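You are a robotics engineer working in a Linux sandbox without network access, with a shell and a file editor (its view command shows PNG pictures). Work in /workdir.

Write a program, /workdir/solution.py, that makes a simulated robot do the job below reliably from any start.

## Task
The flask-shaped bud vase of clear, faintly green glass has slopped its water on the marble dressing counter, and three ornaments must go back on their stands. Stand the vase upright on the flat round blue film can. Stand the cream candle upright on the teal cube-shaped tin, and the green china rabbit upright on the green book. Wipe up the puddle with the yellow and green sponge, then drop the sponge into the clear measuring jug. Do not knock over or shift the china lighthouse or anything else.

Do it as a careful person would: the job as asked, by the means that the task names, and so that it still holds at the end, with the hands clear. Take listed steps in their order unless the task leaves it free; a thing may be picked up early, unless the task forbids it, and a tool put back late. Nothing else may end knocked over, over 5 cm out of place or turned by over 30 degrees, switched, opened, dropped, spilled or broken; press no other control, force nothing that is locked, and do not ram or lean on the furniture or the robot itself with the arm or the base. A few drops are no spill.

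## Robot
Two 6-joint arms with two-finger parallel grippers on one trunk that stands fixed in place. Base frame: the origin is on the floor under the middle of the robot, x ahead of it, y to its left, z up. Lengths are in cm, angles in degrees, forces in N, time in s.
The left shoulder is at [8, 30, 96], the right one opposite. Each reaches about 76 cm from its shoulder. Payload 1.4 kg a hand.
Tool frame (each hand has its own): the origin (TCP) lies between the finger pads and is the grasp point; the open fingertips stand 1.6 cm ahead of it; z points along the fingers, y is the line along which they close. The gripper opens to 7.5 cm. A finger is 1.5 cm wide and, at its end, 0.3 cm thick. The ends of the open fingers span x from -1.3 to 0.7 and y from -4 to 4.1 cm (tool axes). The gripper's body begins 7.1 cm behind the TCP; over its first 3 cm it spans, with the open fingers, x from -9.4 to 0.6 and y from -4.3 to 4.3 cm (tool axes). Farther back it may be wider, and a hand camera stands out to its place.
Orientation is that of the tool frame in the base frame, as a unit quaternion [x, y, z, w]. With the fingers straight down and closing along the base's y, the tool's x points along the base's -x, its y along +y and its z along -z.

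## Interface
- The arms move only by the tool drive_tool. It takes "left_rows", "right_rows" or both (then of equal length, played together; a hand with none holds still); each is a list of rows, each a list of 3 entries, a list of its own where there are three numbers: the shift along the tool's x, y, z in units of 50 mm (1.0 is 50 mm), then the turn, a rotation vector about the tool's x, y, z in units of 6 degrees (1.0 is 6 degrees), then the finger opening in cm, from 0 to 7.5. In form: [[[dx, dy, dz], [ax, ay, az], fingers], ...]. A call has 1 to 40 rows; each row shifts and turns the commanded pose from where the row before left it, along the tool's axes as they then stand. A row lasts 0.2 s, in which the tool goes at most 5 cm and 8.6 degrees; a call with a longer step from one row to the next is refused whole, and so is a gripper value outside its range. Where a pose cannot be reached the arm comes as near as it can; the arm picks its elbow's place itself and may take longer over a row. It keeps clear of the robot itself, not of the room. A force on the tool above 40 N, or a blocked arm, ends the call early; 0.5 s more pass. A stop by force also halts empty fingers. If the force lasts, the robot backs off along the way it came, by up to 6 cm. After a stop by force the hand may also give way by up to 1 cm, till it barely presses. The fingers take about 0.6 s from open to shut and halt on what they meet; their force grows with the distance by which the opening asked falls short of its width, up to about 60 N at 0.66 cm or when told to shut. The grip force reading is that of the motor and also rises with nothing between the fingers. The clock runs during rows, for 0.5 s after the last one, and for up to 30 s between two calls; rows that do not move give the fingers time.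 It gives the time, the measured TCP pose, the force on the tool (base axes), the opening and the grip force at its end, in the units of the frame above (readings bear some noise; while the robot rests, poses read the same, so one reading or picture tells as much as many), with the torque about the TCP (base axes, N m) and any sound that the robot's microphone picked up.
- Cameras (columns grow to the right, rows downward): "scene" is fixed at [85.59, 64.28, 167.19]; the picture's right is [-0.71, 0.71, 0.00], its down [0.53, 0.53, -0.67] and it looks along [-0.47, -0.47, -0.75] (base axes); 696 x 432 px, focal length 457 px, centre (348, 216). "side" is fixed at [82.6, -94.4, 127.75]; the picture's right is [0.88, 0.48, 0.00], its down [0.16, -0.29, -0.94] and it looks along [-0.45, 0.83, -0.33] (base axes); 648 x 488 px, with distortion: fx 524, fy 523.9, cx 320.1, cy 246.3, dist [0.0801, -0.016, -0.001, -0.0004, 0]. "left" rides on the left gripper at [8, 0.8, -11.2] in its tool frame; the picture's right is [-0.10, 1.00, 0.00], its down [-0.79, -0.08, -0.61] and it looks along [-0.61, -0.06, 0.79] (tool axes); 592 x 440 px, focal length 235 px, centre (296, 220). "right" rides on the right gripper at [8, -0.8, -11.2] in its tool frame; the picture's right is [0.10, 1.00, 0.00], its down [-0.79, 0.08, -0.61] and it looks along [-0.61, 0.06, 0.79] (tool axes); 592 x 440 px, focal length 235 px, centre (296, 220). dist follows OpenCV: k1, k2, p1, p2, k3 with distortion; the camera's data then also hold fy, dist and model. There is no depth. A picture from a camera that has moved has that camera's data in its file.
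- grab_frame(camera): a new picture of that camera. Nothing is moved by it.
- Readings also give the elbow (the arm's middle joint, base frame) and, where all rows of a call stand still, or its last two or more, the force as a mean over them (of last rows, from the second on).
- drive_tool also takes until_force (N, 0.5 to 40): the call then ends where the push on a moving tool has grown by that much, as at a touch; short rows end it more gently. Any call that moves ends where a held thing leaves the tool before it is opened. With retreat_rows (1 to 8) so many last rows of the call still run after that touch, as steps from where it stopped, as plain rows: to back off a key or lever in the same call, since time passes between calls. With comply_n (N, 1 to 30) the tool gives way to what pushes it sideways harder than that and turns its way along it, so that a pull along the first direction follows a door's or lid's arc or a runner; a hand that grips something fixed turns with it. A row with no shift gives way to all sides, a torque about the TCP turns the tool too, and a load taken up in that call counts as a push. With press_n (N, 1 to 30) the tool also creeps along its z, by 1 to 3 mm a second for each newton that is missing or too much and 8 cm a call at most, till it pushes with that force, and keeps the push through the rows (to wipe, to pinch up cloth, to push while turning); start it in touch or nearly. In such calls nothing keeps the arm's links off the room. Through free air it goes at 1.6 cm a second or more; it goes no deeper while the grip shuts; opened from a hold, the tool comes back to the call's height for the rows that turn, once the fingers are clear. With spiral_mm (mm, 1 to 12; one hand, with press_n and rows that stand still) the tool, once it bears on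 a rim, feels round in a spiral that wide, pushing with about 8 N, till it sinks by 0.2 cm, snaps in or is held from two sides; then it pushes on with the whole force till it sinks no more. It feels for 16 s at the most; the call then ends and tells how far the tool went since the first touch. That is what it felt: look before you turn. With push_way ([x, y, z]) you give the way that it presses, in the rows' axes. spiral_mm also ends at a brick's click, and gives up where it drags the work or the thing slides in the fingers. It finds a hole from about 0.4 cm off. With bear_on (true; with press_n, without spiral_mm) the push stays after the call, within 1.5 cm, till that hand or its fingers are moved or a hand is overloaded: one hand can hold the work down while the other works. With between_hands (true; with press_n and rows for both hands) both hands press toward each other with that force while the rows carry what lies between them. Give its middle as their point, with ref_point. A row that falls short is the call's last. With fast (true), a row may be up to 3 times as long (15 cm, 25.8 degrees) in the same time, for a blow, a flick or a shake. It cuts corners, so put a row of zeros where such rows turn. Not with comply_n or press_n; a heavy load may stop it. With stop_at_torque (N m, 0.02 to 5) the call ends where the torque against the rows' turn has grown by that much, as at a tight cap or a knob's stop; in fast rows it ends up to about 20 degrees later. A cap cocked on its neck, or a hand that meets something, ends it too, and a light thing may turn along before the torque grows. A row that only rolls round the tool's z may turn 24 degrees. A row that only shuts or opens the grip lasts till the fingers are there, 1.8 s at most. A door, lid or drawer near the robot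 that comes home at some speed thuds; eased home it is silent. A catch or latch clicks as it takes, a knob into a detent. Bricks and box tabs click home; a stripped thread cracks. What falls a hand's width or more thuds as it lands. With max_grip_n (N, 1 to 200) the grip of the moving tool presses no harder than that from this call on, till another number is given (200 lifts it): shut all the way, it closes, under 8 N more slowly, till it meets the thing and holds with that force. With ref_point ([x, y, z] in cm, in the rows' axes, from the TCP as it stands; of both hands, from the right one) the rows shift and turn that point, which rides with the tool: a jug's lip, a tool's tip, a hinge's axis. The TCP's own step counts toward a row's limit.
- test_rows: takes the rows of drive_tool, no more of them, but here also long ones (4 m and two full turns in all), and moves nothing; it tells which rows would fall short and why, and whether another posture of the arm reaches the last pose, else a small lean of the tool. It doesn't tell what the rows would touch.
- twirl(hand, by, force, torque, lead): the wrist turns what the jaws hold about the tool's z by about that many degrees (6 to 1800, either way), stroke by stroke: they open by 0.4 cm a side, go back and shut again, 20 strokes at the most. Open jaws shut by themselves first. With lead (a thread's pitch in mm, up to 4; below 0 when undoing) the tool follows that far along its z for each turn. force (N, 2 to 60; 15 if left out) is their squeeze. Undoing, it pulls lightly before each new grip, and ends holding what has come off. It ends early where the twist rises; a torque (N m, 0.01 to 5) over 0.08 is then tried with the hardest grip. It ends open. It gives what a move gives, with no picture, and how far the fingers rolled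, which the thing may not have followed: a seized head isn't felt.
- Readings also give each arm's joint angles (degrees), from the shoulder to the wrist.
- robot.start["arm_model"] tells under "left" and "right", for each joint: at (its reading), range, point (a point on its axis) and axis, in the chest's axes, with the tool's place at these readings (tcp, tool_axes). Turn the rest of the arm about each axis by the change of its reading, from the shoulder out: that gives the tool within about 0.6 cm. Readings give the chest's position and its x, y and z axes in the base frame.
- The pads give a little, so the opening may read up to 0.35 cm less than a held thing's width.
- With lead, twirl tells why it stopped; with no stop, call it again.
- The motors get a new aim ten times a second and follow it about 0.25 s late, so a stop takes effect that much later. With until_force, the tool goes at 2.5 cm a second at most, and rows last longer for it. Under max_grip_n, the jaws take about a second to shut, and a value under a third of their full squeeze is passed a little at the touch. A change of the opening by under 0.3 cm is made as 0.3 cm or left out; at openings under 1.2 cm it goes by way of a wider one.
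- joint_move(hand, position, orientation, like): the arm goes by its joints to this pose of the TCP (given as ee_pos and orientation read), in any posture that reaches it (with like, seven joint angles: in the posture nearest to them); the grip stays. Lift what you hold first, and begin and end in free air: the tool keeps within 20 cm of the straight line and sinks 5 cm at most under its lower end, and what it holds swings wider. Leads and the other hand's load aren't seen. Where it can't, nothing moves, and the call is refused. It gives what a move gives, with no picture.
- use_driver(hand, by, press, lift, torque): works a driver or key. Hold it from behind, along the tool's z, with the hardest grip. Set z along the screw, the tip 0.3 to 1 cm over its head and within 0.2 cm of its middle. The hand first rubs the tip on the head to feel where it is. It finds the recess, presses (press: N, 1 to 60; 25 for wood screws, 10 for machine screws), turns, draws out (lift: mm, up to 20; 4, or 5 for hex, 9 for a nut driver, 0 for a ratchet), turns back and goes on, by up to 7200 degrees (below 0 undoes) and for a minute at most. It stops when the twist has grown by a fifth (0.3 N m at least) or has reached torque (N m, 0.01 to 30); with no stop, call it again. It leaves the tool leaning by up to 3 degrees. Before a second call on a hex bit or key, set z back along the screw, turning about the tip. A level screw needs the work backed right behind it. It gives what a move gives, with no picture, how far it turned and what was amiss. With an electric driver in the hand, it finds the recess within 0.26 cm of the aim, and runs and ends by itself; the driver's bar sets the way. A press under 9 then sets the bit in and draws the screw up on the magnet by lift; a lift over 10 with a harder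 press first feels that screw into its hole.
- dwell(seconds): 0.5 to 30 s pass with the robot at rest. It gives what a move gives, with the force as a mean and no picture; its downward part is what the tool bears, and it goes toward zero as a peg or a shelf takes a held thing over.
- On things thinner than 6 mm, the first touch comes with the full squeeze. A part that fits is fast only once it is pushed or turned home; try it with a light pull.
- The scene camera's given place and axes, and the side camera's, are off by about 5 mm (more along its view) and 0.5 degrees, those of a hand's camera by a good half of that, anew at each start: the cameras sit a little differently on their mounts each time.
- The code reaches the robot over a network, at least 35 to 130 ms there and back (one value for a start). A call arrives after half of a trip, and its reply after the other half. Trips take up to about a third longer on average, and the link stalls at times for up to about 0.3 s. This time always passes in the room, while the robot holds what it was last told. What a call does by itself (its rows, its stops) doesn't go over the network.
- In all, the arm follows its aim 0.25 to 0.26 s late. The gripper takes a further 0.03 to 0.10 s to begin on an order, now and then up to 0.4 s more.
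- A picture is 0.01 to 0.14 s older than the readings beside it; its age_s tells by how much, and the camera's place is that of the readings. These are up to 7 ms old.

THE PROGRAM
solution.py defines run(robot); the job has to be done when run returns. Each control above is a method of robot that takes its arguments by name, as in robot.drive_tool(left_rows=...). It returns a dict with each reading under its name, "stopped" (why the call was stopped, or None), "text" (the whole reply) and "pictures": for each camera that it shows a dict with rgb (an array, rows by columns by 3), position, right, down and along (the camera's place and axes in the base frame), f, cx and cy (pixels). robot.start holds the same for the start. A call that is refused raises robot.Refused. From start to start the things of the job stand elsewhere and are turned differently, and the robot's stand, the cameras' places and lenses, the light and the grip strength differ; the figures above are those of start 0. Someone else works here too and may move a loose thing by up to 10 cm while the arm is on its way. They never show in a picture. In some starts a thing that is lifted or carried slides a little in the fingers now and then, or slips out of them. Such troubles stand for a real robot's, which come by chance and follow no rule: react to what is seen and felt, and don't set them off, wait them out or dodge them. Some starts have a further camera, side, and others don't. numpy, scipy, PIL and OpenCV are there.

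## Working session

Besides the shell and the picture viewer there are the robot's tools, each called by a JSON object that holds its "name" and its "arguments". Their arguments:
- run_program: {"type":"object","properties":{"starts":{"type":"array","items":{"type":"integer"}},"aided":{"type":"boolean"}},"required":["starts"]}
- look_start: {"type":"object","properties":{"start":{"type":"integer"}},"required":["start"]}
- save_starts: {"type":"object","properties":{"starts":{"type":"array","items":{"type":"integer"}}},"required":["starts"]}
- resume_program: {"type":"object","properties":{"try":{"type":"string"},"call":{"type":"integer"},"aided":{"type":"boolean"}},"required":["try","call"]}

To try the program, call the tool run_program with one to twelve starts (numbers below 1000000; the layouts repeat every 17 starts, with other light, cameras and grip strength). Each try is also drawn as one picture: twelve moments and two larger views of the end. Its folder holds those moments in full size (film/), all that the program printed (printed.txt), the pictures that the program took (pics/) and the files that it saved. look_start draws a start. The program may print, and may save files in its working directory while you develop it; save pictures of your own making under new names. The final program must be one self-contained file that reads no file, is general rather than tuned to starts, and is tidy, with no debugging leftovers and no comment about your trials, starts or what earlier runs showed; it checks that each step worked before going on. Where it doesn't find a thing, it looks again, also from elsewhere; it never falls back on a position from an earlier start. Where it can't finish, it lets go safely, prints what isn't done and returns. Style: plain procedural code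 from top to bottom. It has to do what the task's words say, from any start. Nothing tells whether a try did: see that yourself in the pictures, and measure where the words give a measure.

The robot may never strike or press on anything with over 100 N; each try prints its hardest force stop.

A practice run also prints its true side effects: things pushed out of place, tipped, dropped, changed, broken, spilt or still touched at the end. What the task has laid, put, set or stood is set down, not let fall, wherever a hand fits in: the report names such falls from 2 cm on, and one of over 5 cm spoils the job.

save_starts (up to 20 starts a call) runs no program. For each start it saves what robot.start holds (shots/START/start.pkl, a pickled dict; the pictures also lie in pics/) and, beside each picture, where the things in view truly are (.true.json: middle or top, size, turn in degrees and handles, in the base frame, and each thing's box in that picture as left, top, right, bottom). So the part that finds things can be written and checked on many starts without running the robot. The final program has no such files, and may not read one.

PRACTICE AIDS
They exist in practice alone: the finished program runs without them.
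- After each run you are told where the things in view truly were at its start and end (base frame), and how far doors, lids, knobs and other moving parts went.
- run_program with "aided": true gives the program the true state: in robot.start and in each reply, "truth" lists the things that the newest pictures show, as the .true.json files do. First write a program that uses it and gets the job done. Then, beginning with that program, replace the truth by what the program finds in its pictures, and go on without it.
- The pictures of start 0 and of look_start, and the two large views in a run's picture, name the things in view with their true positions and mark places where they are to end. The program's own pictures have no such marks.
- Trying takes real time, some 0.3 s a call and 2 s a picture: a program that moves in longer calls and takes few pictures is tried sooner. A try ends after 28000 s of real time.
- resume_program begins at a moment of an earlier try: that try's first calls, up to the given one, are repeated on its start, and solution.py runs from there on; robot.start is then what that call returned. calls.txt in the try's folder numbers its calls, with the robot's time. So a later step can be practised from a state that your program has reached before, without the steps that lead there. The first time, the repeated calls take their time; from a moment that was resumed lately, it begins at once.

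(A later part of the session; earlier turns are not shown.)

```bash
cd /workdir; sed -n 1,330p src/b_see.py
```

```text
# ---------------------------------------------------------------- what is known

robot = None
reading = {}    # the newest readings
belief = {}     # poses of the things and the counter, and each camera's error
mount = {}      # how far a hand camera sits off its nominal place, in the tool frame
holding = {}    # hand: (thing, its pose in the tool frame)
memory = {}     # the covariance of all beliefs, and other notes
SLOT = {name: slice(6 * k, 6 * k + 6) for k, name in
        enumerate(['scene', 'side', 'left', 'right', 'counter', *SHAPES])}


def doubt(name, shift, turn, afresh=False):
    """Widen a belief by these standard deviations (cm, degrees)."""
    cover, slot = memory['cover'], SLOT[name]
    if afresh:
        cover[slot, :] = cover[:, slot] = 0
    spread = np.r_[np.broadcast_to(shift, 3), np.radians(np.broadcast_to(turn, 3))]
    cover[slot, slot] += np.diag(spread ** 2 + 1e-9)


def doubt_hand(hand, way):
    """A hand's error changes as it goes this far, but its shift stays small."""
    shift, first = min(.04 + .015 * way, .5), SLOT[hand].start
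    kept = np.sqrt(1 - (shift / .8) ** 2)
    belief[hand][:3, 3] *= kept
    memory['cover'][first:first + 3] *= kept
    memory['cover'][:, first:first + 3] *= kept
    doubt(hand, shift, min(.15 + .04 * way, 1.5))


def begin(the_robot):
    global robot
    robot = the_robot
    for store in (reading, belief, mount, holding, memory):
        store.clear()
    reading.update(robot.start)
    memory.update(cover=np.eye(6 * len(SLOT)), white={}, usual={}, sights={}, lost=set(), wet=[],
                  opening=dict.fromkeys(SIDE, OPEN))
    for camera in ('scene', 'side', 'left', 'right'):
        belief[camera] = np.eye(4)
        doubt(camera, .6, 4 if camera in SIDE else .5, afresh=True)


def read_pose(hand):
    turn = Rotation.from_quat(reading[hand + '_orientation']).as_rotvec()
    return make_pose(reading[hand + '_ee_pos'], turn)


def true_pose(hand):
    return read_pose(hand) @ belief[hand]


def place_of(name):
    return belief[name][:3, 3]


def middle_of(name):
    return apply(belief[name], [0, 0, HEIGHT[name] / 2])


def known_things():
    return [name for name in SHAPES if name in belief]


# ---------------------------------------------------------------- pictures

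def project(view, points):
    local = (points - view['eye'][:3, 3]) @ view['eye'][:3, :3]
    depth = np.maximum(local[..., 2], .01)
    x, y = local[..., 0] / depth, local[..., 1] / depth
    if 'dist' in view:
        k1, k2, p1, p2, k3 = view['dist']
        r2 = np.minimum(x * x + y * y, 1.5)
        gain = 1 + r2 * (k1 + r2 * (k2 + r2 * k3))
        x, y = (x * gain + 2 * p1 * x * y + p2 * (r2 + 2 * x * x),
                y * gain + 2 * p2 * x * y + p1 * (r2 + 2 * y * y))
    return np.stack([view['cx'] + view['f'] * x, view['cy'] + view.get('fy', view['f']) * y], -1)


def depth_of(view, points):
    return (points - view['eye'][:3, 3]) @ view['eye'][:3, 2]


def sample(image, pixels, outside=0):
    """The image at an array of pixels, which has two leading axes."""
    at = (np.clip(pixels, -9, 9999) - .5).astype(np.float32)
    return cv2.remap(image, at[..., 0], at[..., 1], cv2.INTER_LINEAR,
                     borderMode=cv2.BORDER_CONSTANT, borderValue=outside)


def silhouette(view, parts, grow=0):
    mask = np.zeros(view['rgb'].shape[:2], np.uint8)
    for part in parts:
        part = part[depth_of(view, part) > .3]
        if len(part) > 2:
            hull = cv2.convexHull(np.clip(project(view, part) - .5, -2e4, 2e4).astype(np.float32))
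            cv2.fillConvexPoly(mask, np.round(hull * 8).astype(np.int32), 1, 8, 3)
    return cv2.dilate(mask, np.ones((2 * grow + 1,) * 2, np.uint8))


def outline(view, parts, count):
    """About so many points on the outline of the parts, and their outward ways in the picture."""
    if min(depth_of(view, part).min() for part in parts) < 1:
        return np.zeros((0, 3)), np.zeros((0, 2))
    pixels = [project(view, part).astype(np.float32) for part in parts]
    step = max(1.5, cv2.arcLength(cv2.convexHull(np.vstack(pixels)), True) / count)
    hulls = [cv2.convexHull(p, returnPoints=False)[:, 0] for p in pixels]
    points, normals = [], []
    for part, flat, hull in zip(parts, pixels, hulls):
        loop = np.r_[hull, hull[0]]
        sides = np.diff(flat[loop], axis=0)
        lengths = np.hypot(*sides.T) + 1e-9
        run = np.r_[0, np.cumsum(lengths)]
        at = np.arange(step / 2, run[-1], step)
        k = np.searchsorted(run[:-1], at) - 1
        share = ((at - run[k]) / lengths[k])[:, None]
        points.append(part[loop[k]] * (1 - share) + part[loop[k + 1]] * share)
        normals.append(sides[k, ::-1] * [1, -1] / lengths[k, None])
    points, normals = np.vstack(points), np.vstack(normals)
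    beside = project(view, points) + normals
    keep = np.ones(len(points), bool)
    for flat, hull in zip(pixels, hulls):
        corners = flat[hull]
        outward = (np.roll(corners, -1, 0) - corners)[:, ::-1] * [1, -1]
        keep &= (beside @ outward.T - (corners * outward).sum(1)).max(1) > 0
    return points[keep], normals[keep]


def aim(view):
    """Set the view's camera to where it is now believed to have been."""
    view['pivot'] = view['read'] @ belief[view['camera']]
    view['eye'] = view['pivot'] @ view['seat']


def robot_mask(view):
    parts = []
    for hand in SIDE:
        tool = true_pose(hand)
        parts += [apply(tool, part) for part in hand_parts(reading[hand + '_width'])]
        if hand != view['camera']:
            joints = [apply(tool, [8, 0, -11.5]), apply(tool, [-8, 0, -16]), apply(tool, [-4.4, 0, -24]),
                      reading[hand + '_elbow'], [8, 30 * SIDE[hand], 96]]
            parts += [np.vstack(egg(a, r) + egg(b, 4.5)) for a, b, r in zip(joints, joints[1:], (2, 5, 4.5, 4.5))]
    mask = silhouette(view, parts, 4)
    if view['camera'] in SIDE:
        mask[int(view['cy'] + .55 * view['f']):] = 1
    return mask


def make_view(camera, picture):
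    """A picture with its camera, its colours relative to the marble, and the robot masked out."""
    eye = make_pose(picture['position'])
    eye[:3, :3] = np.c_[picture['right'], picture['down'], picture['along']]
    view = dict(picture, camera=camera, read=eye, seat=np.eye(4), paint={})
    if camera in SIDE:
        view['read'] = read_pose(camera)
        view['seat'] = shifted(np.linalg.inv(view['read']) @ eye, mount.get(camera, np.zeros(3)))
    aim(view)
    view['robot'] = robot_mask(view)
    view['exposed'] = (cv2.blur(picture['rgb'], (3, 3)).min(2) < 246).astype(np.float32)
    log = np.log(cv2.GaussianBlur(picture['rgb'].astype(np.float32), (0, 0), .6) + 6)
    colour = np.dstack([log[..., 0] - log[..., 1], log[..., 2] - log[..., 1], log.mean(2)])
    front = place_of('counter')[0] if 'counter' in belief else 42
    top = grid(np.arange(2, 24) + front, np.arange(-60, 61), [COUNTER_Z])
    pixels = project(view, top[depth_of(view, top) > 2])[None]
    bare = sample(open_mask(view, known_things()), pixels) > .9 if pixels.size else np.zeros(0)
    if bare.sum() > 60:
        marble = sample(colour, pixels)[bare]
        white = np.median(marble[marble[:, 2] >= np.median(marble[:, 2])], 0)
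        white[2] += .55 * (1 - sample(view['exposed'], pixels)[bare].mean())    # brighter than a picture can show
        memory['white'][camera] = white
    view['colour'] = colour - memory['white'].get(camera, np.percentile(colour, 80, axis=(0, 1)))
    view['colour'] = view['colour'].astype(np.float32)
    return view


def paint(view, name):
    """For each pixel, how well it has the thing's colour, from 0 to 1."""
    if name not in view['paint']:
        red, blue, light = view['colour'].transpose(2, 0, 1)
        hue, saturation = np.degrees(np.arctan2(blue, red)) % 360, np.hypot(red, blue)
        if name == 'counter':
            match = np.clip(2 - saturation / .08, 0, 1) * np.clip((light + .75) / .2, 0, 1)
        else:
            match = np.zeros_like(hue)
            for ranges in PAINTS[name]:
                softness = (12, .6 * ranges[1][0], .2)
                fits = [np.clip(np.minimum(value - low, high - value) / soft + .5, 0, 1) for
                        value, (low, high), soft in zip((hue, saturation, light), ranges, softness)]
                match = np.maximum(match, np.prod(fits, 0))
        view['paint'][name] = match.astype(np.float32)
    return view['paint'][name]


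def hiding(view, name, pose):
    """The other things that may hide this one in the view, or that it can't be told from."""
    eye, others = view['eye'][:2, 3], []
    for other in known_things():
        rise = place_of(other)[2] - pose[2, 3]
        nearer = np.linalg.norm(place_of(other)[:2] - eye) < np.linalg.norm(pose[:2, 3] - eye)
        in_front = name == 'counter' or rise > 1 or nearer and rise + HEIGHT[other] > 1 and other != 'book'
        alike = name in GLASS and other not in GLASS or name in GREEN and other in GREEN
        if other != name and (in_front or alike):
            others.append(other)
    return others


def open_mask(view, others):
    parts = [apply(belief[other], part) for other in others for part in SHAPES[other]]
    return 1 - np.maximum(silhouette(view, parts, 1), view['robot']).astype(np.float32)


# ---------------------------------------------------------------- finding things

def edge_of(view, name, pose, count):
    """Points on the outline of a thing, or on the counter's front edge, and their outward ways."""
    if name != 'counter':
        points, normals = outline(view, [apply(pose, part) for part in PAINTED[name]], count)
        eye, local = (apply(np.linalg.inv(pose), p) for p in (view['eye'][:3, 3], points))
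        sure = np.ones(len(points), bool)
        if name == 'book' and abs(eye[0]) > GIRTH[name]:    # the side that shows may be the green spine
            sure = local[:, 0] * np.sign(eye[0]) < GIRTH[name] - .2
        if name == 'candle' and eye[2] > HEIGHT[name]:      # the top looks as white as the marble
            sure = local[:, 2] < HEIGHT[name] - .01
        if name == 'lighthouse':                            # the tower stands on the band's upper face
            behind = np.abs(local[:, 2] - BAND[1][0]) < .01
            points[behind] = apply(pose, local[behind] * [-1, -1, 1])
        return points[sure], normals[sure]
    drop = COUNTER_THICKNESS if view['eye'][0, 3] < pose[0, 3] else 0
    points = apply(pose, grid([0], np.linspace(-70, 70, 2 * count), [-drop]))
    points = points[depth_of(view, points) > 4]
    along = project(view, points + pose[:3, 1]) - project(view, points)
    return points, along[:, ::-1] * [1, -1] / np.linalg.norm(along, axis=1, keepdims=True)


def match(view, name, pose, shifts, visible, gap=.5):
    """How well the thing fits the picture at each shift of the pose, and how much of it shows.

    Its colour should lie just inside its outline and in its core, and not just outside.
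    """
    points, normals = edge_of(view, name, pose, 48)
    count = len(points)
    if count < 8:
        return np.zeros(len(shifts)), np.zeros(len(shifts))
    across = normals @ view['eye'][:3, :2].T
    across *= np.maximum(gap, 1.2 * depth_of(view, points) / view['f'])[:, None]
    core = points - (3 if name == 'counter' else 1) * across
    if name not in ('counter', 'jug', 'lighthouse'):
        core = apply(pose, np.vstack([(p[::max(1, len(p) // 7)] + p.mean(0)) / 2 for p in PAINTED[name]]))
    pixels = project(view, np.vstack([points - across, points + across, core]) + shifts[:, None])
    seen = sample(visible, pixels) * (sample(view['exposed'], pixels) if name in PALE else 1)
    seen = np.split(seen, [count, 2 * count], 1)
    if name == 'jug':
        return glass_match(view, pixels[:, :count], pixels[:, count:2 * count], seen[0] * seen[1])
    inner, outer, core = np.split(sample(paint(view, name), pixels), [count, 2 * count], 1)
    score = (.6 * (seen[0] * (1.5 * inner - .5)).mean(1) + .4 * (seen[2] * (1.5 * core - .5)).mean(1)
             - (seen[1] * outer).mean(1))
    return score, .6 * seen[0].mean(1) + .4 * seen[2].mean(1)


def glass_match(view, inner, outer, seen):
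    """Clear glass shows as a slight dimming of whatever lies behind it."""
    change = sample(view['colour'], inner) - sample(view['colour'], outer)
    dimming, tint = -change[..., 2], np.hypot(change[..., 0], change[..., 1])
    fits = np.clip(dimming / .06, -.5, 1) * np.clip((.45 - np.abs(dimming)) / .15, 0, 1)
    fits = fits * np.clip((.12 - tint) / .05, 0, 1)
    return (seen * fits).mean(1), seen.mean(1)


def free_spots(name, spots):
    """Those of the places where the thing could stand: on the counter and not in another thing."""
    free = spots[:, 0] > place_of('counter')[0] + 1
    for other in known_things():
        if other != name and abs(place_of(other)[2] - spots[0, 2]) < 1:
            free &= np.linalg.norm(spots - place_of(other), axis=1) > GIRTH[name] + GIRTH[other] - 1
    return free


def search(name, views, middle, reach, step=1.0, turns=None):
    """The best pose of the thing around the middle in all views together, its score, how much shows."""
    if turns is None:
        turns = np.radians(np.arange(0, PERIOD.get(name, 1), 45 if name == 'rabbit' else 15))
    spots = grid(*(np.arange(-r, r + step / 2, step) for r in reach), [0])
    if step >= 1 and name != 'counter':
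        spots = spots[free_spots(name, spots + middle[:3, 3])]
    if step >= 1 and name in PAINTS and len(spots):
        centres = (spots + apply(middle, PAINTED[name][len(PAINTED[name]) // 3].mean(0)))[None]
        hints = [sample(cv2.blur(paint(v, name), (9, 9)), project(v, centres))[0] for v in views]
        spots = spots[np.max(hints, 0) > .1]
    best = (-9, middle, 0)
    tiles = np.round(spots / 9)
    for tile in np.unique(tiles, axis=0):
        near = spots[(tiles == tile).all(1)]
        base = shifted(middle, near.mean(0))
        masks = [open_mask(view, hiding(view, name, base)) for view in views]
        for turn in turns:
            pose = base.copy()
            pose[:3, :3] = make_pose(turn=UP * turn)[:3, :3] @ base[:3, :3]
            score, shown = np.sum([match(view, name, pose, near - near.mean(0), mask, .3 + .35 * step)
                                   for view, mask in zip(views, masks)], 0)
            k = np.argmax(score)
            if score[k] > best[0]:
                best = (score[k], shifted(pose, near[k] - near.mean(0)), shown[k])
    if step >= 1 and best[0] > -9:
        turns = np.radians(np.arange(-2, 3) * (12 if name == 'rabbit' else 4)) if name in PERIOD else [0]
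        return search(name, views, best[1], np.minimum(reach, 1.2), .3, turns)
    return best[1], best[0] / max(best[2], .5), best[2]


def search_counter(name, views):
    """Search the whole front of the counter; for the lighthouse, the part where the ornaments are."""
    middle, reach = place_of('counter') + [17, 0, 0], 68
    ornaments = [place_of(other)[1] for other in STAND_OF if other in belief]
    if name == 'lighthouse' and ornaments:
        middle[1], reach = np.mean(ornaments), 32
    return search(name, views, make_pose(middle), (16, reach))


def register(view):
    """A first rough fix of a hand camera: the error that brings the known things into place."""
    slot = SLOT[view['camera']]
    cover = memory['cover'][slot, slot] + np.diag([.1] * 3 + [1e-4] * 3)
    root, draw = np.linalg.cholesky(cover), np.random.default_rng(0)
    names = [name for name in known_things() if name != 'jug' and not carried(name)]
    masks = {name: open_mask(view, hiding(view, name, belief[name])) for name in names}
    axes, pivot = view['pivot'][:3, :3], view['pivot'][:3, 3]
    best = np.zeros(6)
    for spread in (1.2, .5, .2):
        tries = np.vstack([best, best + spread * draw.standard_normal((900, 6))])
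```

```bash
cd /workdir; sed -n 331,800p src/b_see.py
```

```text
        errors = tries @ root.T
        score = -.025 * (tries ** 2).sum(1)
        for name in names:
            shifts = errors[:, :3] @ axes.T + np.cross(errors[:, 3:] @ axes.T, middle_of(name) - pivot)
            score += np.maximum(match(view, name, belief[name], -shifts, masks[name], .8)[0], 0)
        best = tries[np.argmax(score)]
    return root @ best


def edge_offsets(view, name, reach):
    """Outline points, their outward ways, and how far out the edge truly lies, in pixels."""
    points, normals = edge_of(view, name, belief[name], 70)
    if not len(points):
        return points, normals, np.zeros(0), np.zeros(0)
    scale = view['f'] / depth_of(view, points)
    steps = np.linspace(-1, 1, 41) * (np.maximum(reach * scale, 2) + 1.5)[:, None]
    rays = project(view, points)[:, None] + steps[..., None] * normals[:, None]
    seen = sample(open_mask(view, hiding(view, name, belief[name])), rays).min(1) > .5
    colour = sample(paint(view, name), rays)
    level = np.clip(colour[:, :14].mean(1, keepdims=True) / 2, .3, .5)
    run = np.cumsum(colour - level, 1)
    k, row = run.argmax(1), np.arange(len(points))
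    offsets = (steps[row, k] + steps[row, np.minimum(k + 1, 40)]) / 2
    clear = (run[row, k] > .2 * (k + 1)) & (run[row, k] - run[:, -1] > .15 * (40 - k))
    good = seen & clear & (k > 3) & (k < 37)
    if reach < .7:
        slope = np.linalg.norm(np.diff(sample(view['rgb'].astype(np.float32), rays), axis=1), axis=2)
        halfway = (steps[:, 1:] + steps[:, :-1]) / 2
        weight = (slope * np.exp(-.5 * ((halfway - offsets[:, None]) / 1.5) ** 2)) ** 3 + 1e-9
        offsets = (weight * halfway).sum(1) / weight.sum(1)
    return points[good], normals[good], offsets[good], scale[good]


def nudge(change, views):
    """Move all beliefs by their share of a change."""
    for name, slot in SLOT.items():
        if name in belief:
            step = make_pose(change[slot][:3], change[slot][3:])
            if name in SHAPES or name == 'counter':
                place = place_of(name) + step[:3, 3]
                belief[name] = step @ belief[name]
                belief[name][:3, 3] = place
            else:
                belief[name] = belief[name] @ step
    for view in views:
        aim(view)


def refine(views, names, moved):
    """Fit cameras and things to the outlines: an iterated Kalman step. moved is the change so far."""
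    prior = np.linalg.inv(memory['cover'])
    for reach in (1.5, 1.2, .9, .6, .45, .35):
        normal, pull = prior.copy(), -prior @ moved
        for view, shown in zip(views, names):
            for name in shown:
                points, normals, offsets, scale = edge_offsets(view, name, reach)
                if len(points) < 5:
                    continue
                ahead = project(view, points[:, None] + .01 * np.eye(3)) - project(view, points)[:, None]
                slope = np.einsum('nij,nj->ni', ahead, normals) / .01
                axes, pivot = view['pivot'][:3, :3], view['pivot'][:3, 3]
                rows = np.zeros((len(points), len(moved)))
                rows[:, SLOT[name]] = np.c_[slope, np.cross(points - place_of(name), slope)]
                rows[:, SLOT[view['camera']]] = -np.c_[slope @ axes, np.cross(points - pivot, slope) @ axes]
                noise = np.hypot(.5, .06 * scale)
                weight = 1 / (1 + (offsets / np.maximum(reach * scale / 2.5, noise)) ** 2)
                weight *= min(.5, (8 if name == 'counter' else 20) / len(points)) / noise ** 2
                normal += rows.T @ (rows * weight[:, None])
                pull += rows.T @ (offsets * weight)
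        change = np.linalg.solve(normal, pull)
        nudge(change, views)
        moved = moved + change
    memory['cover'] = np.linalg.inv(normal)


def carried(name):
    return any(thing == name for thing, _ in holding.values())


def fit_at(view, name):
    """The thing's score within a little of where it is believed to be, and how much of it shows."""
    shifts = grid(*[[-.6, -.3, 0, .3, .6]] * 2, [0])
    score, shown = match(view, name, belief[name], shifts, open_mask(view, hiding(view, name, belief[name])))
    k = np.argmax(score)
    return score[k] / max(shown[k], .05), shown[k]


def settle(views):
    """Bring the beliefs into line with the views, by the things that are where they should be."""
    moved = np.zeros(len(memory['cover']))
    for view in views:
        if view['camera'] in SIDE:
            moved[SLOT[view['camera']]] = register(view)
    nudge(moved, views)
    names = [['counter'] + [name for name in known_things() if name not in ('jug', 'lighthouse')
                            and not carried(name) and fit_at(view, name)[0] > .15] for view in views]
    refine(views, names, moved)


def adopt(name, pose, spread=1.0):
    """Believe anew that the thing stands in this pose."""
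    belief[name] = pose
    memory['sights'][name] = {}
    doubt(name, (spread, spread, .03), (.1, .1, 8 if name in PERIOD else .1), afresh=True)


def find_mount(hand, pictures):
    """Find the hand camera's true seat from where its own open fingers show."""
    view = make_view(hand, pictures[-1])
    view['eye'] = view['seat']
    light = np.mean([p['rgb'].mean(2) / np.percentile(p['rgb'], 90) for p in pictures], 0).astype(np.float32)
    shifts = grid(*[np.arange(-.9, .91, .075)] * 3)
    score = -.02 * (shifts ** 2).sum(1)
    for side in (1, -1):
        corners = (FINGER_EDGE + [0, reading[hand + '_width'] / 2, 0]) * [1, side, 1]
        for a, b, count in zip(corners, corners[1:], (10, 3, 3, 2, 6, 4, 4)):
            along = project(view, b) - project(view, a)
            outward = side * along[::-1] * [1, -1] / np.linalg.norm(along)
            pixels = project(view, np.linspace(a, b, 2 * count + 1)[1::2] - shifts[:, None])
            score += (sample(light, pixels + outward) - sample(light, pixels - outward)).sum(1) / 64
    mount[hand] = shifts[np.argmax(score)]


def find_counter(views):
    """Find the counter's front edge."""
    belief['counter'] = search('counter', views, make_pose([40, 0, COUNTER_Z]), (16, 0))[0]
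    doubt('counter', (1, .01, .02), (.02, .02, 1), afresh=True)


def find_all(views):
    """Find the things: first in the scene camera, then in all views together."""
    fixed = [view for view in views if view['camera'] == 'scene']
    for group, names in ((fixed, ('book', 'can', 'tin', 'sponge', 'vase')), (views, SHAPES)):
        for name in names:
            pose, score, _ = search_counter(name, group)
            belief.pop(name, None)
            if score > .25:
                adopt(name, pose)
        settle(views)


# ---------------------------------------------------------------- keeping track

def grab(cameras):
    """New views from those of the cameras that there are."""
    views = []
    for camera in cameras:
        if camera in robot.start['pictures']:
            views.append(make_view(camera, robot.grab_frame(camera=camera)['pictures'][camera]))
    return views


def evidence(views, name):
    """The thing's score where it is believed to be, over all views, and how much of it shows."""
    scores, shown = np.array([fit_at(view, name) for view in views]).T
    return scores @ shown / max(shown.sum(), .5), shown.sum()


def area_of(view, name):
    return silhouette(view, [apply(belief[name], part) for part in SHAPES[name]], 2) > 0


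def remember(views):
    """Keep for each thing the newest picture of each fixed camera in which the arms leave it free."""
    for name in known_things():
        for view in views:
            area = area_of(view, name)
            free = view['camera'] not in SIDE and view['robot'][area].sum() < .05 * area.sum()
            if free and evidence(views, name)[0] > .4:
                memory['sights'][name][view['camera']] = view['colour']


def unchanged(views, name):
    """Whether the fixed cameras show the thing's place just as they did while it stood there."""
    likeness = []
    for view in views:
        if view['camera'] in memory['sights'][name]:
            area = area_of(view, name)
            shown = area & (open_mask(view, hiding(view, name, belief[name])) > 0)
            if shown.sum() > .3 * area.sum():
                then, now = memory['sights'][name][view['camera']][shown], view['colour'][shown]
                then, now = (((colour - colour.mean(0)) * [3, 3, 1]).ravel() for colour in (then, now))
                likeness.append(np.corrcoef(then, now)[0, 1])
    return min(likeness, default=0) > .88


def follow(views, name):
    """Find a thing again that is no longer where it was. True if it has been moved."""
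    score, shown = evidence(views, name)
    if shown < .5 and name not in memory['lost']:
        return False
    memory['usual'][name] = max(score, memory['usual'].get(name, .6))
    if score > .7 * memory['usual'][name]:
        memory['lost'].discard(name)
        return False
    if score > 0 and name not in memory['lost'] and unchanged(views, name):
        note('   unchanged', name, '%.2f/%.2f' % (score, shown))  #DBG
        return False
    levels = {COUNTER_Z: 12, place_of(name)[2]: 4} if place_of(name)[2] > COUNTER_Z + 1 else {COUNTER_Z: 12}
    pose, best, _ = max((search(name, views, make_pose([*place_of(name)[:2], z]), (reach, reach))
                         for z, reach in levels.items()), key=lambda found: found[1])
    if best < .5 and score < .25:
        far_pose, far_best, _ = search_counter(name, views)
        if far_best > best + .15:
            pose, best = far_pose, far_best
    note('   follow', name, 'was %.2f/%.2f new %.2f' % (score, shown, best), (pose[:3, 3] - place_of(name)).round(1))  #DBG
    moved = best > max(.3, score + .12 + .15 / max(shown, .5))
    if moved:
        adopt(name, pose)
    if moved or score > .2:
        memory['lost'].discard(name)
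    elif score < .05 and shown > .8:
        memory['lost'].add(name)
    return moved


def track_held(hand, views):
    """See how the thing now sits in the hand: it may have slid or swung between the pads."""
    name, seat = holding[hand]
    tool = true_pose(hand)
    belief[name] = tool @ seat
    doubt(name, .15, .5, afresh=True)
    x, y, z = tool[:3, :3].T
    swing = 2.5 if name == 'sponge' or evidence(views, name)[0] < .45 else .6
    slips = np.array([np.r_[.3 * x, 0, 0, 0], np.r_[.3 * z, 0, 0, 0], np.r_[.4 * UP, 0, 0, 0],
                      np.radians(swing) * np.r_[np.cross(y, place_of(name) - tool[:3, 3]), y]])
    memory['cover'][SLOT[name], SLOT[name]] += slips.T @ slips
    refine(views, [[name]] * len(views), np.zeros(len(memory['cover'])))
    holding[hand] = name, np.linalg.inv(true_pose(hand)) @ belief[name]


def look(*cameras):
    """Take pictures and bring the beliefs up to date."""
    views = grab(cameras)
    for name in known_things():
        doubt(name, (.06, .06, 0), 0)
    settle(views)
    if len(views) > 1 and any([follow(views, name) for name in known_things() if not carried(name)]):
        settle(views)
    for hand in holding:
        track_held(hand, views)
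    remember(views)
    report(views)  #DBG
    return views


def look_round(*hands):
    return look(*hands, 'scene', 'side')


# ---------------------------------------------------------------- the puddle

CELL = .25


def counter_cells():
    """The front part of the counter as an array of points."""
    ahead, along = np.arange(.8, 25, CELL), np.arange(-35, 45, CELL)
    return apply(belief['counter'], grid(ahead, along, [0])).reshape(len(ahead), len(along), 3)


def wetness(views, cells, scale):
    """For each cell, how wet it looks: 1 is as much darker and bluer as water is than the dry marble
    within about scale cm."""
    total, weight = np.zeros(cells.shape[:2]), np.zeros(cells.shape[:2])
    for view in views:
        pixels = project(view, cells)
        red, blue, light = sample(view['colour'], pixels).transpose(2, 0, 1)
        seen = sample(open_mask(view, known_things()) * view['exposed'], pixels) > .9
        seen &= depth_of(view, cells) > 3
        seen &= (np.hypot(red, blue) < .12) & (light > -.6)
        seen = cv2.erode(seen.astype(np.uint8), np.ones((5, 5), np.uint8)).astype(np.float32)
        signs = cv2.GaussianBlur(np.dstack([(blue - red) / .02, -light / .06]), (0, 0), 1)
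        dry = seen
        for _ in range(4):
            excess = signs - (cv2.GaussianBlur(signs * dry[..., None], (0, 0), scale / CELL)
                              / (cv2.GaussianBlur(dry, (0, 0), scale / CELL)[..., None] + 1e-6))
            wet, in_shade = excess.min(2), excess.max(2) > 3
            dry = seen * np.clip(1.3 - 3 * wet, .01, 1) * ~in_shade
        steepness = (view['eye'][2, 3] - COUNTER_Z) / np.linalg.norm(cells - view['eye'][:3, 3], axis=2)
        total += np.clip(wet, -.3, 1.2) * seen * ~in_shade * steepness ** 2
        weight += seen * steepness ** 2
    for name in known_things():
        if place_of(name)[2] < COUNTER_Z + 1:
            total *= np.linalg.norm(cells - place_of(name), axis=2) > GIRTH[name] + min(2.5, HEIGHT[name] / 2)
    return total / (weight + 1e-6), weight > 0


def patches(mask):
    """The mask without its specks and thin lines."""
    return cv2.morphologyEx(mask.astype(np.uint8), cv2.MORPH_OPEN, np.ones((3, 3), np.uint8)) > 0


def widened(mask, by):
    return cv2.distanceTransform((~mask).astype(np.uint8), cv2.DIST_L2, 3) * CELL < by


def find_puddle(views):
    """The puddle as a mask of cells, or None: unlike shadows, it is the same compact patch in all looks."""
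    cells = counter_cells()
    wet, _ = wetness(views, cells, 4.5)
    memory['wet'].append(wet)
    core, round_about = (cv2.blur(np.mean(memory['wet'], 0), (size, size), borderType=cv2.BORDER_CONSTANT)
                         for size in (23, 55))
    middle = np.unravel_index(np.argmax(core - round_about), core.shape)
    mask = patches(wet > .55 * core[middle]) & (np.linalg.norm(cells - cells[middle], axis=2) < 8)
    _, labels = cv2.connectedComponents(widened(mask, .6).astype(np.uint8))
    mask &= labels == labels[middle]
    note('   puddle', cells[middle].round(1), 'core %.2f' % core[middle], 'area', mask.sum() * CELL ** 2)  #DBG
    return mask if core[middle] > .35 and mask.any() else None


def water_left(views, puddle):
    """What is still wet in and round the puddle, and the share of the puddle that shows."""
    wet, seen = wetness(views, counter_cells(), 2.5)
    mask = patches(wet > .5) & widened(puddle, 4)
    note('   water left', mask.sum() * CELL ** 2, 'seen %.2f' % seen[puddle].mean())  #DBG
    return mask, seen[puddle].mean()
```

```bash
cd /workdir; cat src/c_move.py
```

```text
# ---------------------------------------------------------------- reach and room

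UPPER_ARM, FOREARM = 26.4, 25.22
# What a thing takes up, as upright prisms: half length, half width, corner radius, height.
BULK = {
    'book': [(6.25, 9, 0, 2.5)],
    'can': [(0, 0, 6.6, 1.9)],
    'tin': [(4, 4, .5, 8)],
    'sponge': [(4.5, 3, 0, 3.2)],
    'rabbit': [(0, 0, 3.5, 7.5), (0, 0, 2, 10.1)],
    'vase': [(0, 0, 3.4, 5), (0, 0, 2.2, 13)],
    'candle': [(0, 0, 2.6, 10.6)],
    'lighthouse': [(0, 0, 3, 1.5), (0, 0, 2.2, 12.7)],
    'jug': [(0, 0, 6, 14.5)],
}
JUG_HANDLE = (0, 0, 10.2, 12.5)     # it is hard to see, so it is taken to be on any side
# The clutter at the back of the counter: how far behind the front edge it begins, how high it is.
CLUTTER = [(28, 7), (34, 22)]
# The hand as balls (x, y, z, radius) in the tool frame; a finger's y counts from its inner face.
FINGER_BALLS = np.array([[-.1, .1, 1, .7], [-.6, 0, -.4, 1.1], [-1.2, 0, -2.3, 1.6],
                         [-.8, .9, -4.8, 1.6], [-3.6, .9, -5, 1.6], [-6, .9, -6.8, 1.6]])
BODY_BALLS = np.vstack([grid([-7.6, -4.3, -1], [-2.8, 0, 2.8], [-8.6], [2]),
                        [[-4.4, 0, -12.5, 3.2], [-4.4, 0, -17, 3.2], [-10.5, 0, -17, 4], [-4.4, 0, -23, 4.5],
                         [3, 0, -12.5, 1.5], [8.3, 0, -11.8, 2.4]]])
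IMPOSSIBLE = 100


def joint_room(hand, poses):
    """How many degrees the joints have to spare at these poses; below zero is out of reach."""
    poses = poses @ np.linalg.inv(belief[hand])
    x, z = poses[..., :3, 0], poses[..., :3, 2]
    wrist = poses[..., :3, 3] - 16.61 * z - 4.43 * x - [6, 30 * SIDE[hand], 96]
    radius = np.hypot(wrist[..., 0], wrist[..., 1])
    out = wrist * [1, 1, 0] / radius[..., None]
    pitch = np.arctan2((z * out).sum(-1), z[..., 2]) % (2 * np.pi)
    swing = np.arcsin((z * np.cross(UP, out)).sum(-1))
    level = out * np.cos(pitch)[..., None] - UP * np.sin(pitch)[..., None]
    roll = np.arctan2((np.cross(level, x) * z).sum(-1), (level * x).sum(-1))
    ahead, above = radius - 2 - 7.41 * np.sin(pitch), wrist[..., 2] - 7.41 * np.cos(pitch)
    stretch = (ahead ** 2 + above ** 2 - UPPER_ARM ** 2 - FOREARM ** 2) / (2 * UPPER_ARM * FOREARM)
    elbow = np.arccos(np.clip(stretch, -1, 1))
    shoulder = np.arctan2(ahead, above) - np.arctan2(FOREARM * np.sin(elbow), UPPER_ARM + FOREARM * np.cos(elbow))
    flex = pitch - shoulder - elbow - np.radians(13.75)
    elbow, flex, swing, roll = np.abs(np.degrees([elbow, flex, swing, roll]))
    return np.min([elbow / 2 - 9 - 100 * np.maximum(stretch - 1, 0), 150 - elbow,
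                   88 - flex, 70 - swing, 116 - roll, 3 * (radius - 8)], 0)


def outside(a, b):
    """The signed distance from a corner, given the signed distances from its two faces."""
    return np.hypot(np.maximum(a, 0), np.maximum(b, 0)) + np.minimum(np.maximum(a, b), 0)


def gap_to(name, points, prisms=None):
    x, y, z = np.moveaxis(apply(np.linalg.inv(belief[name]), points), -1, 0)
    return np.min([outside(outside(abs(x) - length, abs(y) - width) - radius, abs(z - top / 2) - top / 2)
                   for length, width, radius, top in prisms or BULK[name]], 0)


def hand_balls(opening):
    finger = FINGER_BALLS + [0, opening / 2, 0, 0]
    return np.vstack([finger, finger * [1, -1, 1, 1], BODY_BALLS])


def loaded_balls(hand):
    """The hand as it is now, with points on what it holds."""
    balls = hand_balls(reading[hand + '_width'])
    if hand not in holding:
        return balls
    name, seat = holding[hand]
    points = np.vstack(SHAPES[name])
    points = apply(seat, points[::len(points) // 30 | 1])
    return np.vstack([balls, np.c_[points, np.zeros(len(points))]])


def clearance(poses, balls, leave_out=()):
    """At each pose, the least gap between the balls and what stands about."""
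    points = np.einsum('...ij,kj->...ki', poses[..., :3, :3], balls[:, :3]) + poses[..., None, :3, 3]
    back, height, radius = points[..., 0] - place_of('counter')[0], points[..., 2] - COUNTER_Z, balls[:, 3]
    gaps = [outside(start - back, height - top) - radius for start, top in CLUTTER]
    gaps += [gap_to(name, points) - radius for name in known_things()
             if name not in leave_out and not carried(name)]
    gaps.append(2.5 * (outside(-back, height) - radius))
    if 'jug' in belief:
        gaps.append(np.maximum(gap_to('jug', points, [JUG_HANDLE]) - radius, .6))
    return np.min(gaps, 0).min(-1)


def strain(room):
    return (np.clip(15 - room, 0, 60) / 6) ** 2


def price(hand, poses, balls, leave_out=()):
    """What speaks against each pose: little room in the joints, or little room round the hand."""
    gap, room = clearance(poses, balls, leave_out), joint_room(hand, poses)
    return np.maximum(3.5 - gap, 0) ** 2 / 2 + strain(room) + IMPOSSIBLE * ((gap < .2) | (room < 3))


def bent_ways(hand, start, goal, bends):
    """Ways from start to goal, each bent at two stops: by share, rise, pull, swerve and lean."""
    knots = np.concatenate([np.zeros_like(bends[:, :1]), bends, np.zeros_like(bends[:, :1])], 1)
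    knots[:, -1, 0] = 1
    blend = np.maximum(0, 1 - np.abs(np.linspace(0, 3, 25)[:, None] - np.arange(4)))
    share, rise, pull, swerve, lean = np.moveaxis(blend @ knots, -1, 0)[..., None]
    places = start[:3, 3] + share * (goal[:3, 3] - start[:3, 3])
    out = (places - [6, 30 * SIDE[hand], 0]) * [1, 1, 0]
    out /= np.linalg.norm(out, axis=-1, keepdims=True)
    across = np.cross(UP, out)
    turns = (Rotation.from_rotvec((-np.radians(lean) * across).reshape(-1, 3)) * Rotation.from_matrix(start[:3, :3])
             * Rotation.from_rotvec((share * turn_between(start, goal)).reshape(-1, 3)))
    ways = np.tile(np.eye(4), (*places.shape[:2], 1, 1))
    ways[..., :3, :3] = turns.as_matrix().reshape(*places.shape, 3)
    ways[..., :3, 3] = places + rise * UP - pull * out + swerve * across
    return ways


def find_way(hand, goal):
    """A short way with room to spare, or None. What is held stays upright, low and over the counter."""
    balls, leaning = loaded_balls(hand), 3 if hand in holding else 12
    draw = np.random.default_rng(len(reading['text']))
    best = np.array([[.25, 0, 0, 0, 0], [.75, 0, 0, 0, 0]])
    for spread in (1, 1, 1, .5, .3, .15):
        bends = best + spread * draw.standard_normal((50, 2, 5)) * [.2, 7, 7, 4, leaning]
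        bends[0] = best
        bends[..., 0] = np.clip(bends[..., 0], 0, 1)
        bends[..., 4] = np.clip(bends[..., 4], -3 * leaning, 3 * leaning)
        ways = bent_ways(hand, true_pose(hand), goal, bends)
        prices = price(hand, ways, balls)
        if hand in holding:
            foot = (ways @ holding[hand][1])[..., :3, 3] - place_of('counter')
            prices += .1 * foot[..., 2] + np.clip(5 - foot[..., 0], 0, 6) ** 2 / 4
        steps = np.linalg.norm(np.diff(ways[..., :3, 3], axis=1), axis=-1)
        total = ((prices[:, 1:] + 1) * (steps + .3)).sum(1) + .1 * np.abs(bends[..., 4]).sum(1)
        k = np.argmin(total)
        best = bends[k]
    note('   way', hand, goal[:3, 3].round(1), 'worst %.1f' % prices[k, 4:].max())  #DBG
    return ways[k, 2::2] if prices[k, 4:].max() < IMPOSSIBLE else None


# ---------------------------------------------------------------- moving

def put_at(name, spot):
    """Expect the thing, turned as it is, to stand upright on the spot; a look has to confirm it."""
    axes = belief[name][:3, :3]
    adopt(name, make_pose(spot, UP * np.arctan2(axes[1, 0], axes[0, 0])), .5)
    memory['lost'].add(name)


def send(rows, **options):
    """Play rows for one or both hands. False if they were cut short."""
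    before = {hand: read_pose(hand) for hand in rows}
    count = max(map(len, rows.values()))
    for some in rows.values():
        some += [[[0, 0, 0], [0, 0, 0], some[-1][2]]] * (count - len(some))
    for first in range(0, count, 40):
        try:
            reading.update(robot.drive_tool(**{hand + '_rows': some[first:first + 40]
                                               for hand, some in rows.items()}, **options))
        except robot.Refused as refusal:
            reading.update(stopped=str(refusal), text='')
        stopped, short = reading['stopped'] or '', 'out of reach' in reading['text']
        if stopped or short:
            note('   stopped:', stopped or 'FAIL out of reach')  #DBG
            break
    for hand, pose in before.items():
        way = np.linalg.norm(read_pose(hand)[:3, 3] - pose[:3, 3])
        way += np.degrees(np.linalg.norm(turn_between(pose, read_pose(hand)))) / 3
        doubt_hand(hand, way + 30 * short)
        if hand in holding:
            name, seat = holding[hand]
            belief[name] = true_pose(hand) @ seat
            if 'left the tool' in stopped or reading[hand + '_width'] < 1.5:
                note('   DROPPED', name, place_of(name).round(1))  #DBG
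                del holding[hand]
                halfway = (pose @ belief[hand] @ seat + belief[name])[:2, 3] / 2
                put_at(name, [*halfway, COUNTER_Z])
    return not (stopped or short)


def rows_along(hand, way, pace):
    rows, last = [], read_pose(hand)
    for goal in way:
        for pose in between(last, goal @ np.linalg.inv(belief[hand]), pace, min(8, 3 * pace)):
            shift = last[:3, :3].T @ (pose[:3, 3] - last[:3, 3])
            turn = np.degrees(turn_between(last, pose))
            rows.append([(shift / 5).tolist(), (turn / 6).tolist(), memory['opening'][hand]])
            last = pose
    return rows


def drive(hand, way, pace, **options):
    """Take the hand through the poses, by at most pace cm a row."""
    return send({hand: rows_along(hand, way, pace)}, **options)


def miss(hand, goal):
    """How far the hand is from the goal, in cm, with 6 degrees counted as one."""
    pose = true_pose(hand)
    return max(np.linalg.norm(goal[:3, 3] - pose[:3, 3]), np.degrees(np.linalg.norm(turn_between(pose, goal))) / 6)


def move(hand, goal, pace=1.5, within=.3):
    """Go straight to the goal and make up for what the soft joints lag; False if held up."""
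    if joint_room(hand, goal) < -1:
        return False
    added = 0
    for attempt in range(6):
        added += miss(hand, goal) * (attempt > 0)
        if miss(hand, goal) < within or added > 4:
            break
        if not drive(hand, [goal], pace):
            return False
    return miss(hand, goal) < within + .8


def rise(hand, by):
    """Lift the hand, and draw it in as far as its reach asks."""
    pose = true_pose(hand)
    inward = ([6, 30 * SIDE[hand], 0] - pose[:3, 3]) * [1, 1, 0]
    goals = np.array([shifted(pose, by * UP + share * inward) for share in np.arange(0, .1, .02)])
    move(hand, goals[np.argmax(np.minimum(joint_room(hand, goals), 3))], 1, within=1.5)


def travel(hand, goal):
    """Go round whatever is in the way to the goal; False if there is no way or it was held up."""
    if miss(hand, goal) > 2:
        way = find_way(hand, goal)
        if way is None or not drive(hand, way, 2.5 if hand in holding else 3.5):
            return False
    return move(hand, goal, within=.8)


def set_fingers(hand, opening, **options):
    memory['opening'][hand] = opening
    send({hand: [[[0, 0, 0], [0, 0, 0], opening]] * 3}, **options)


def backed(pose, distance):
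    return pose @ make_pose([0, 0, -distance])
```

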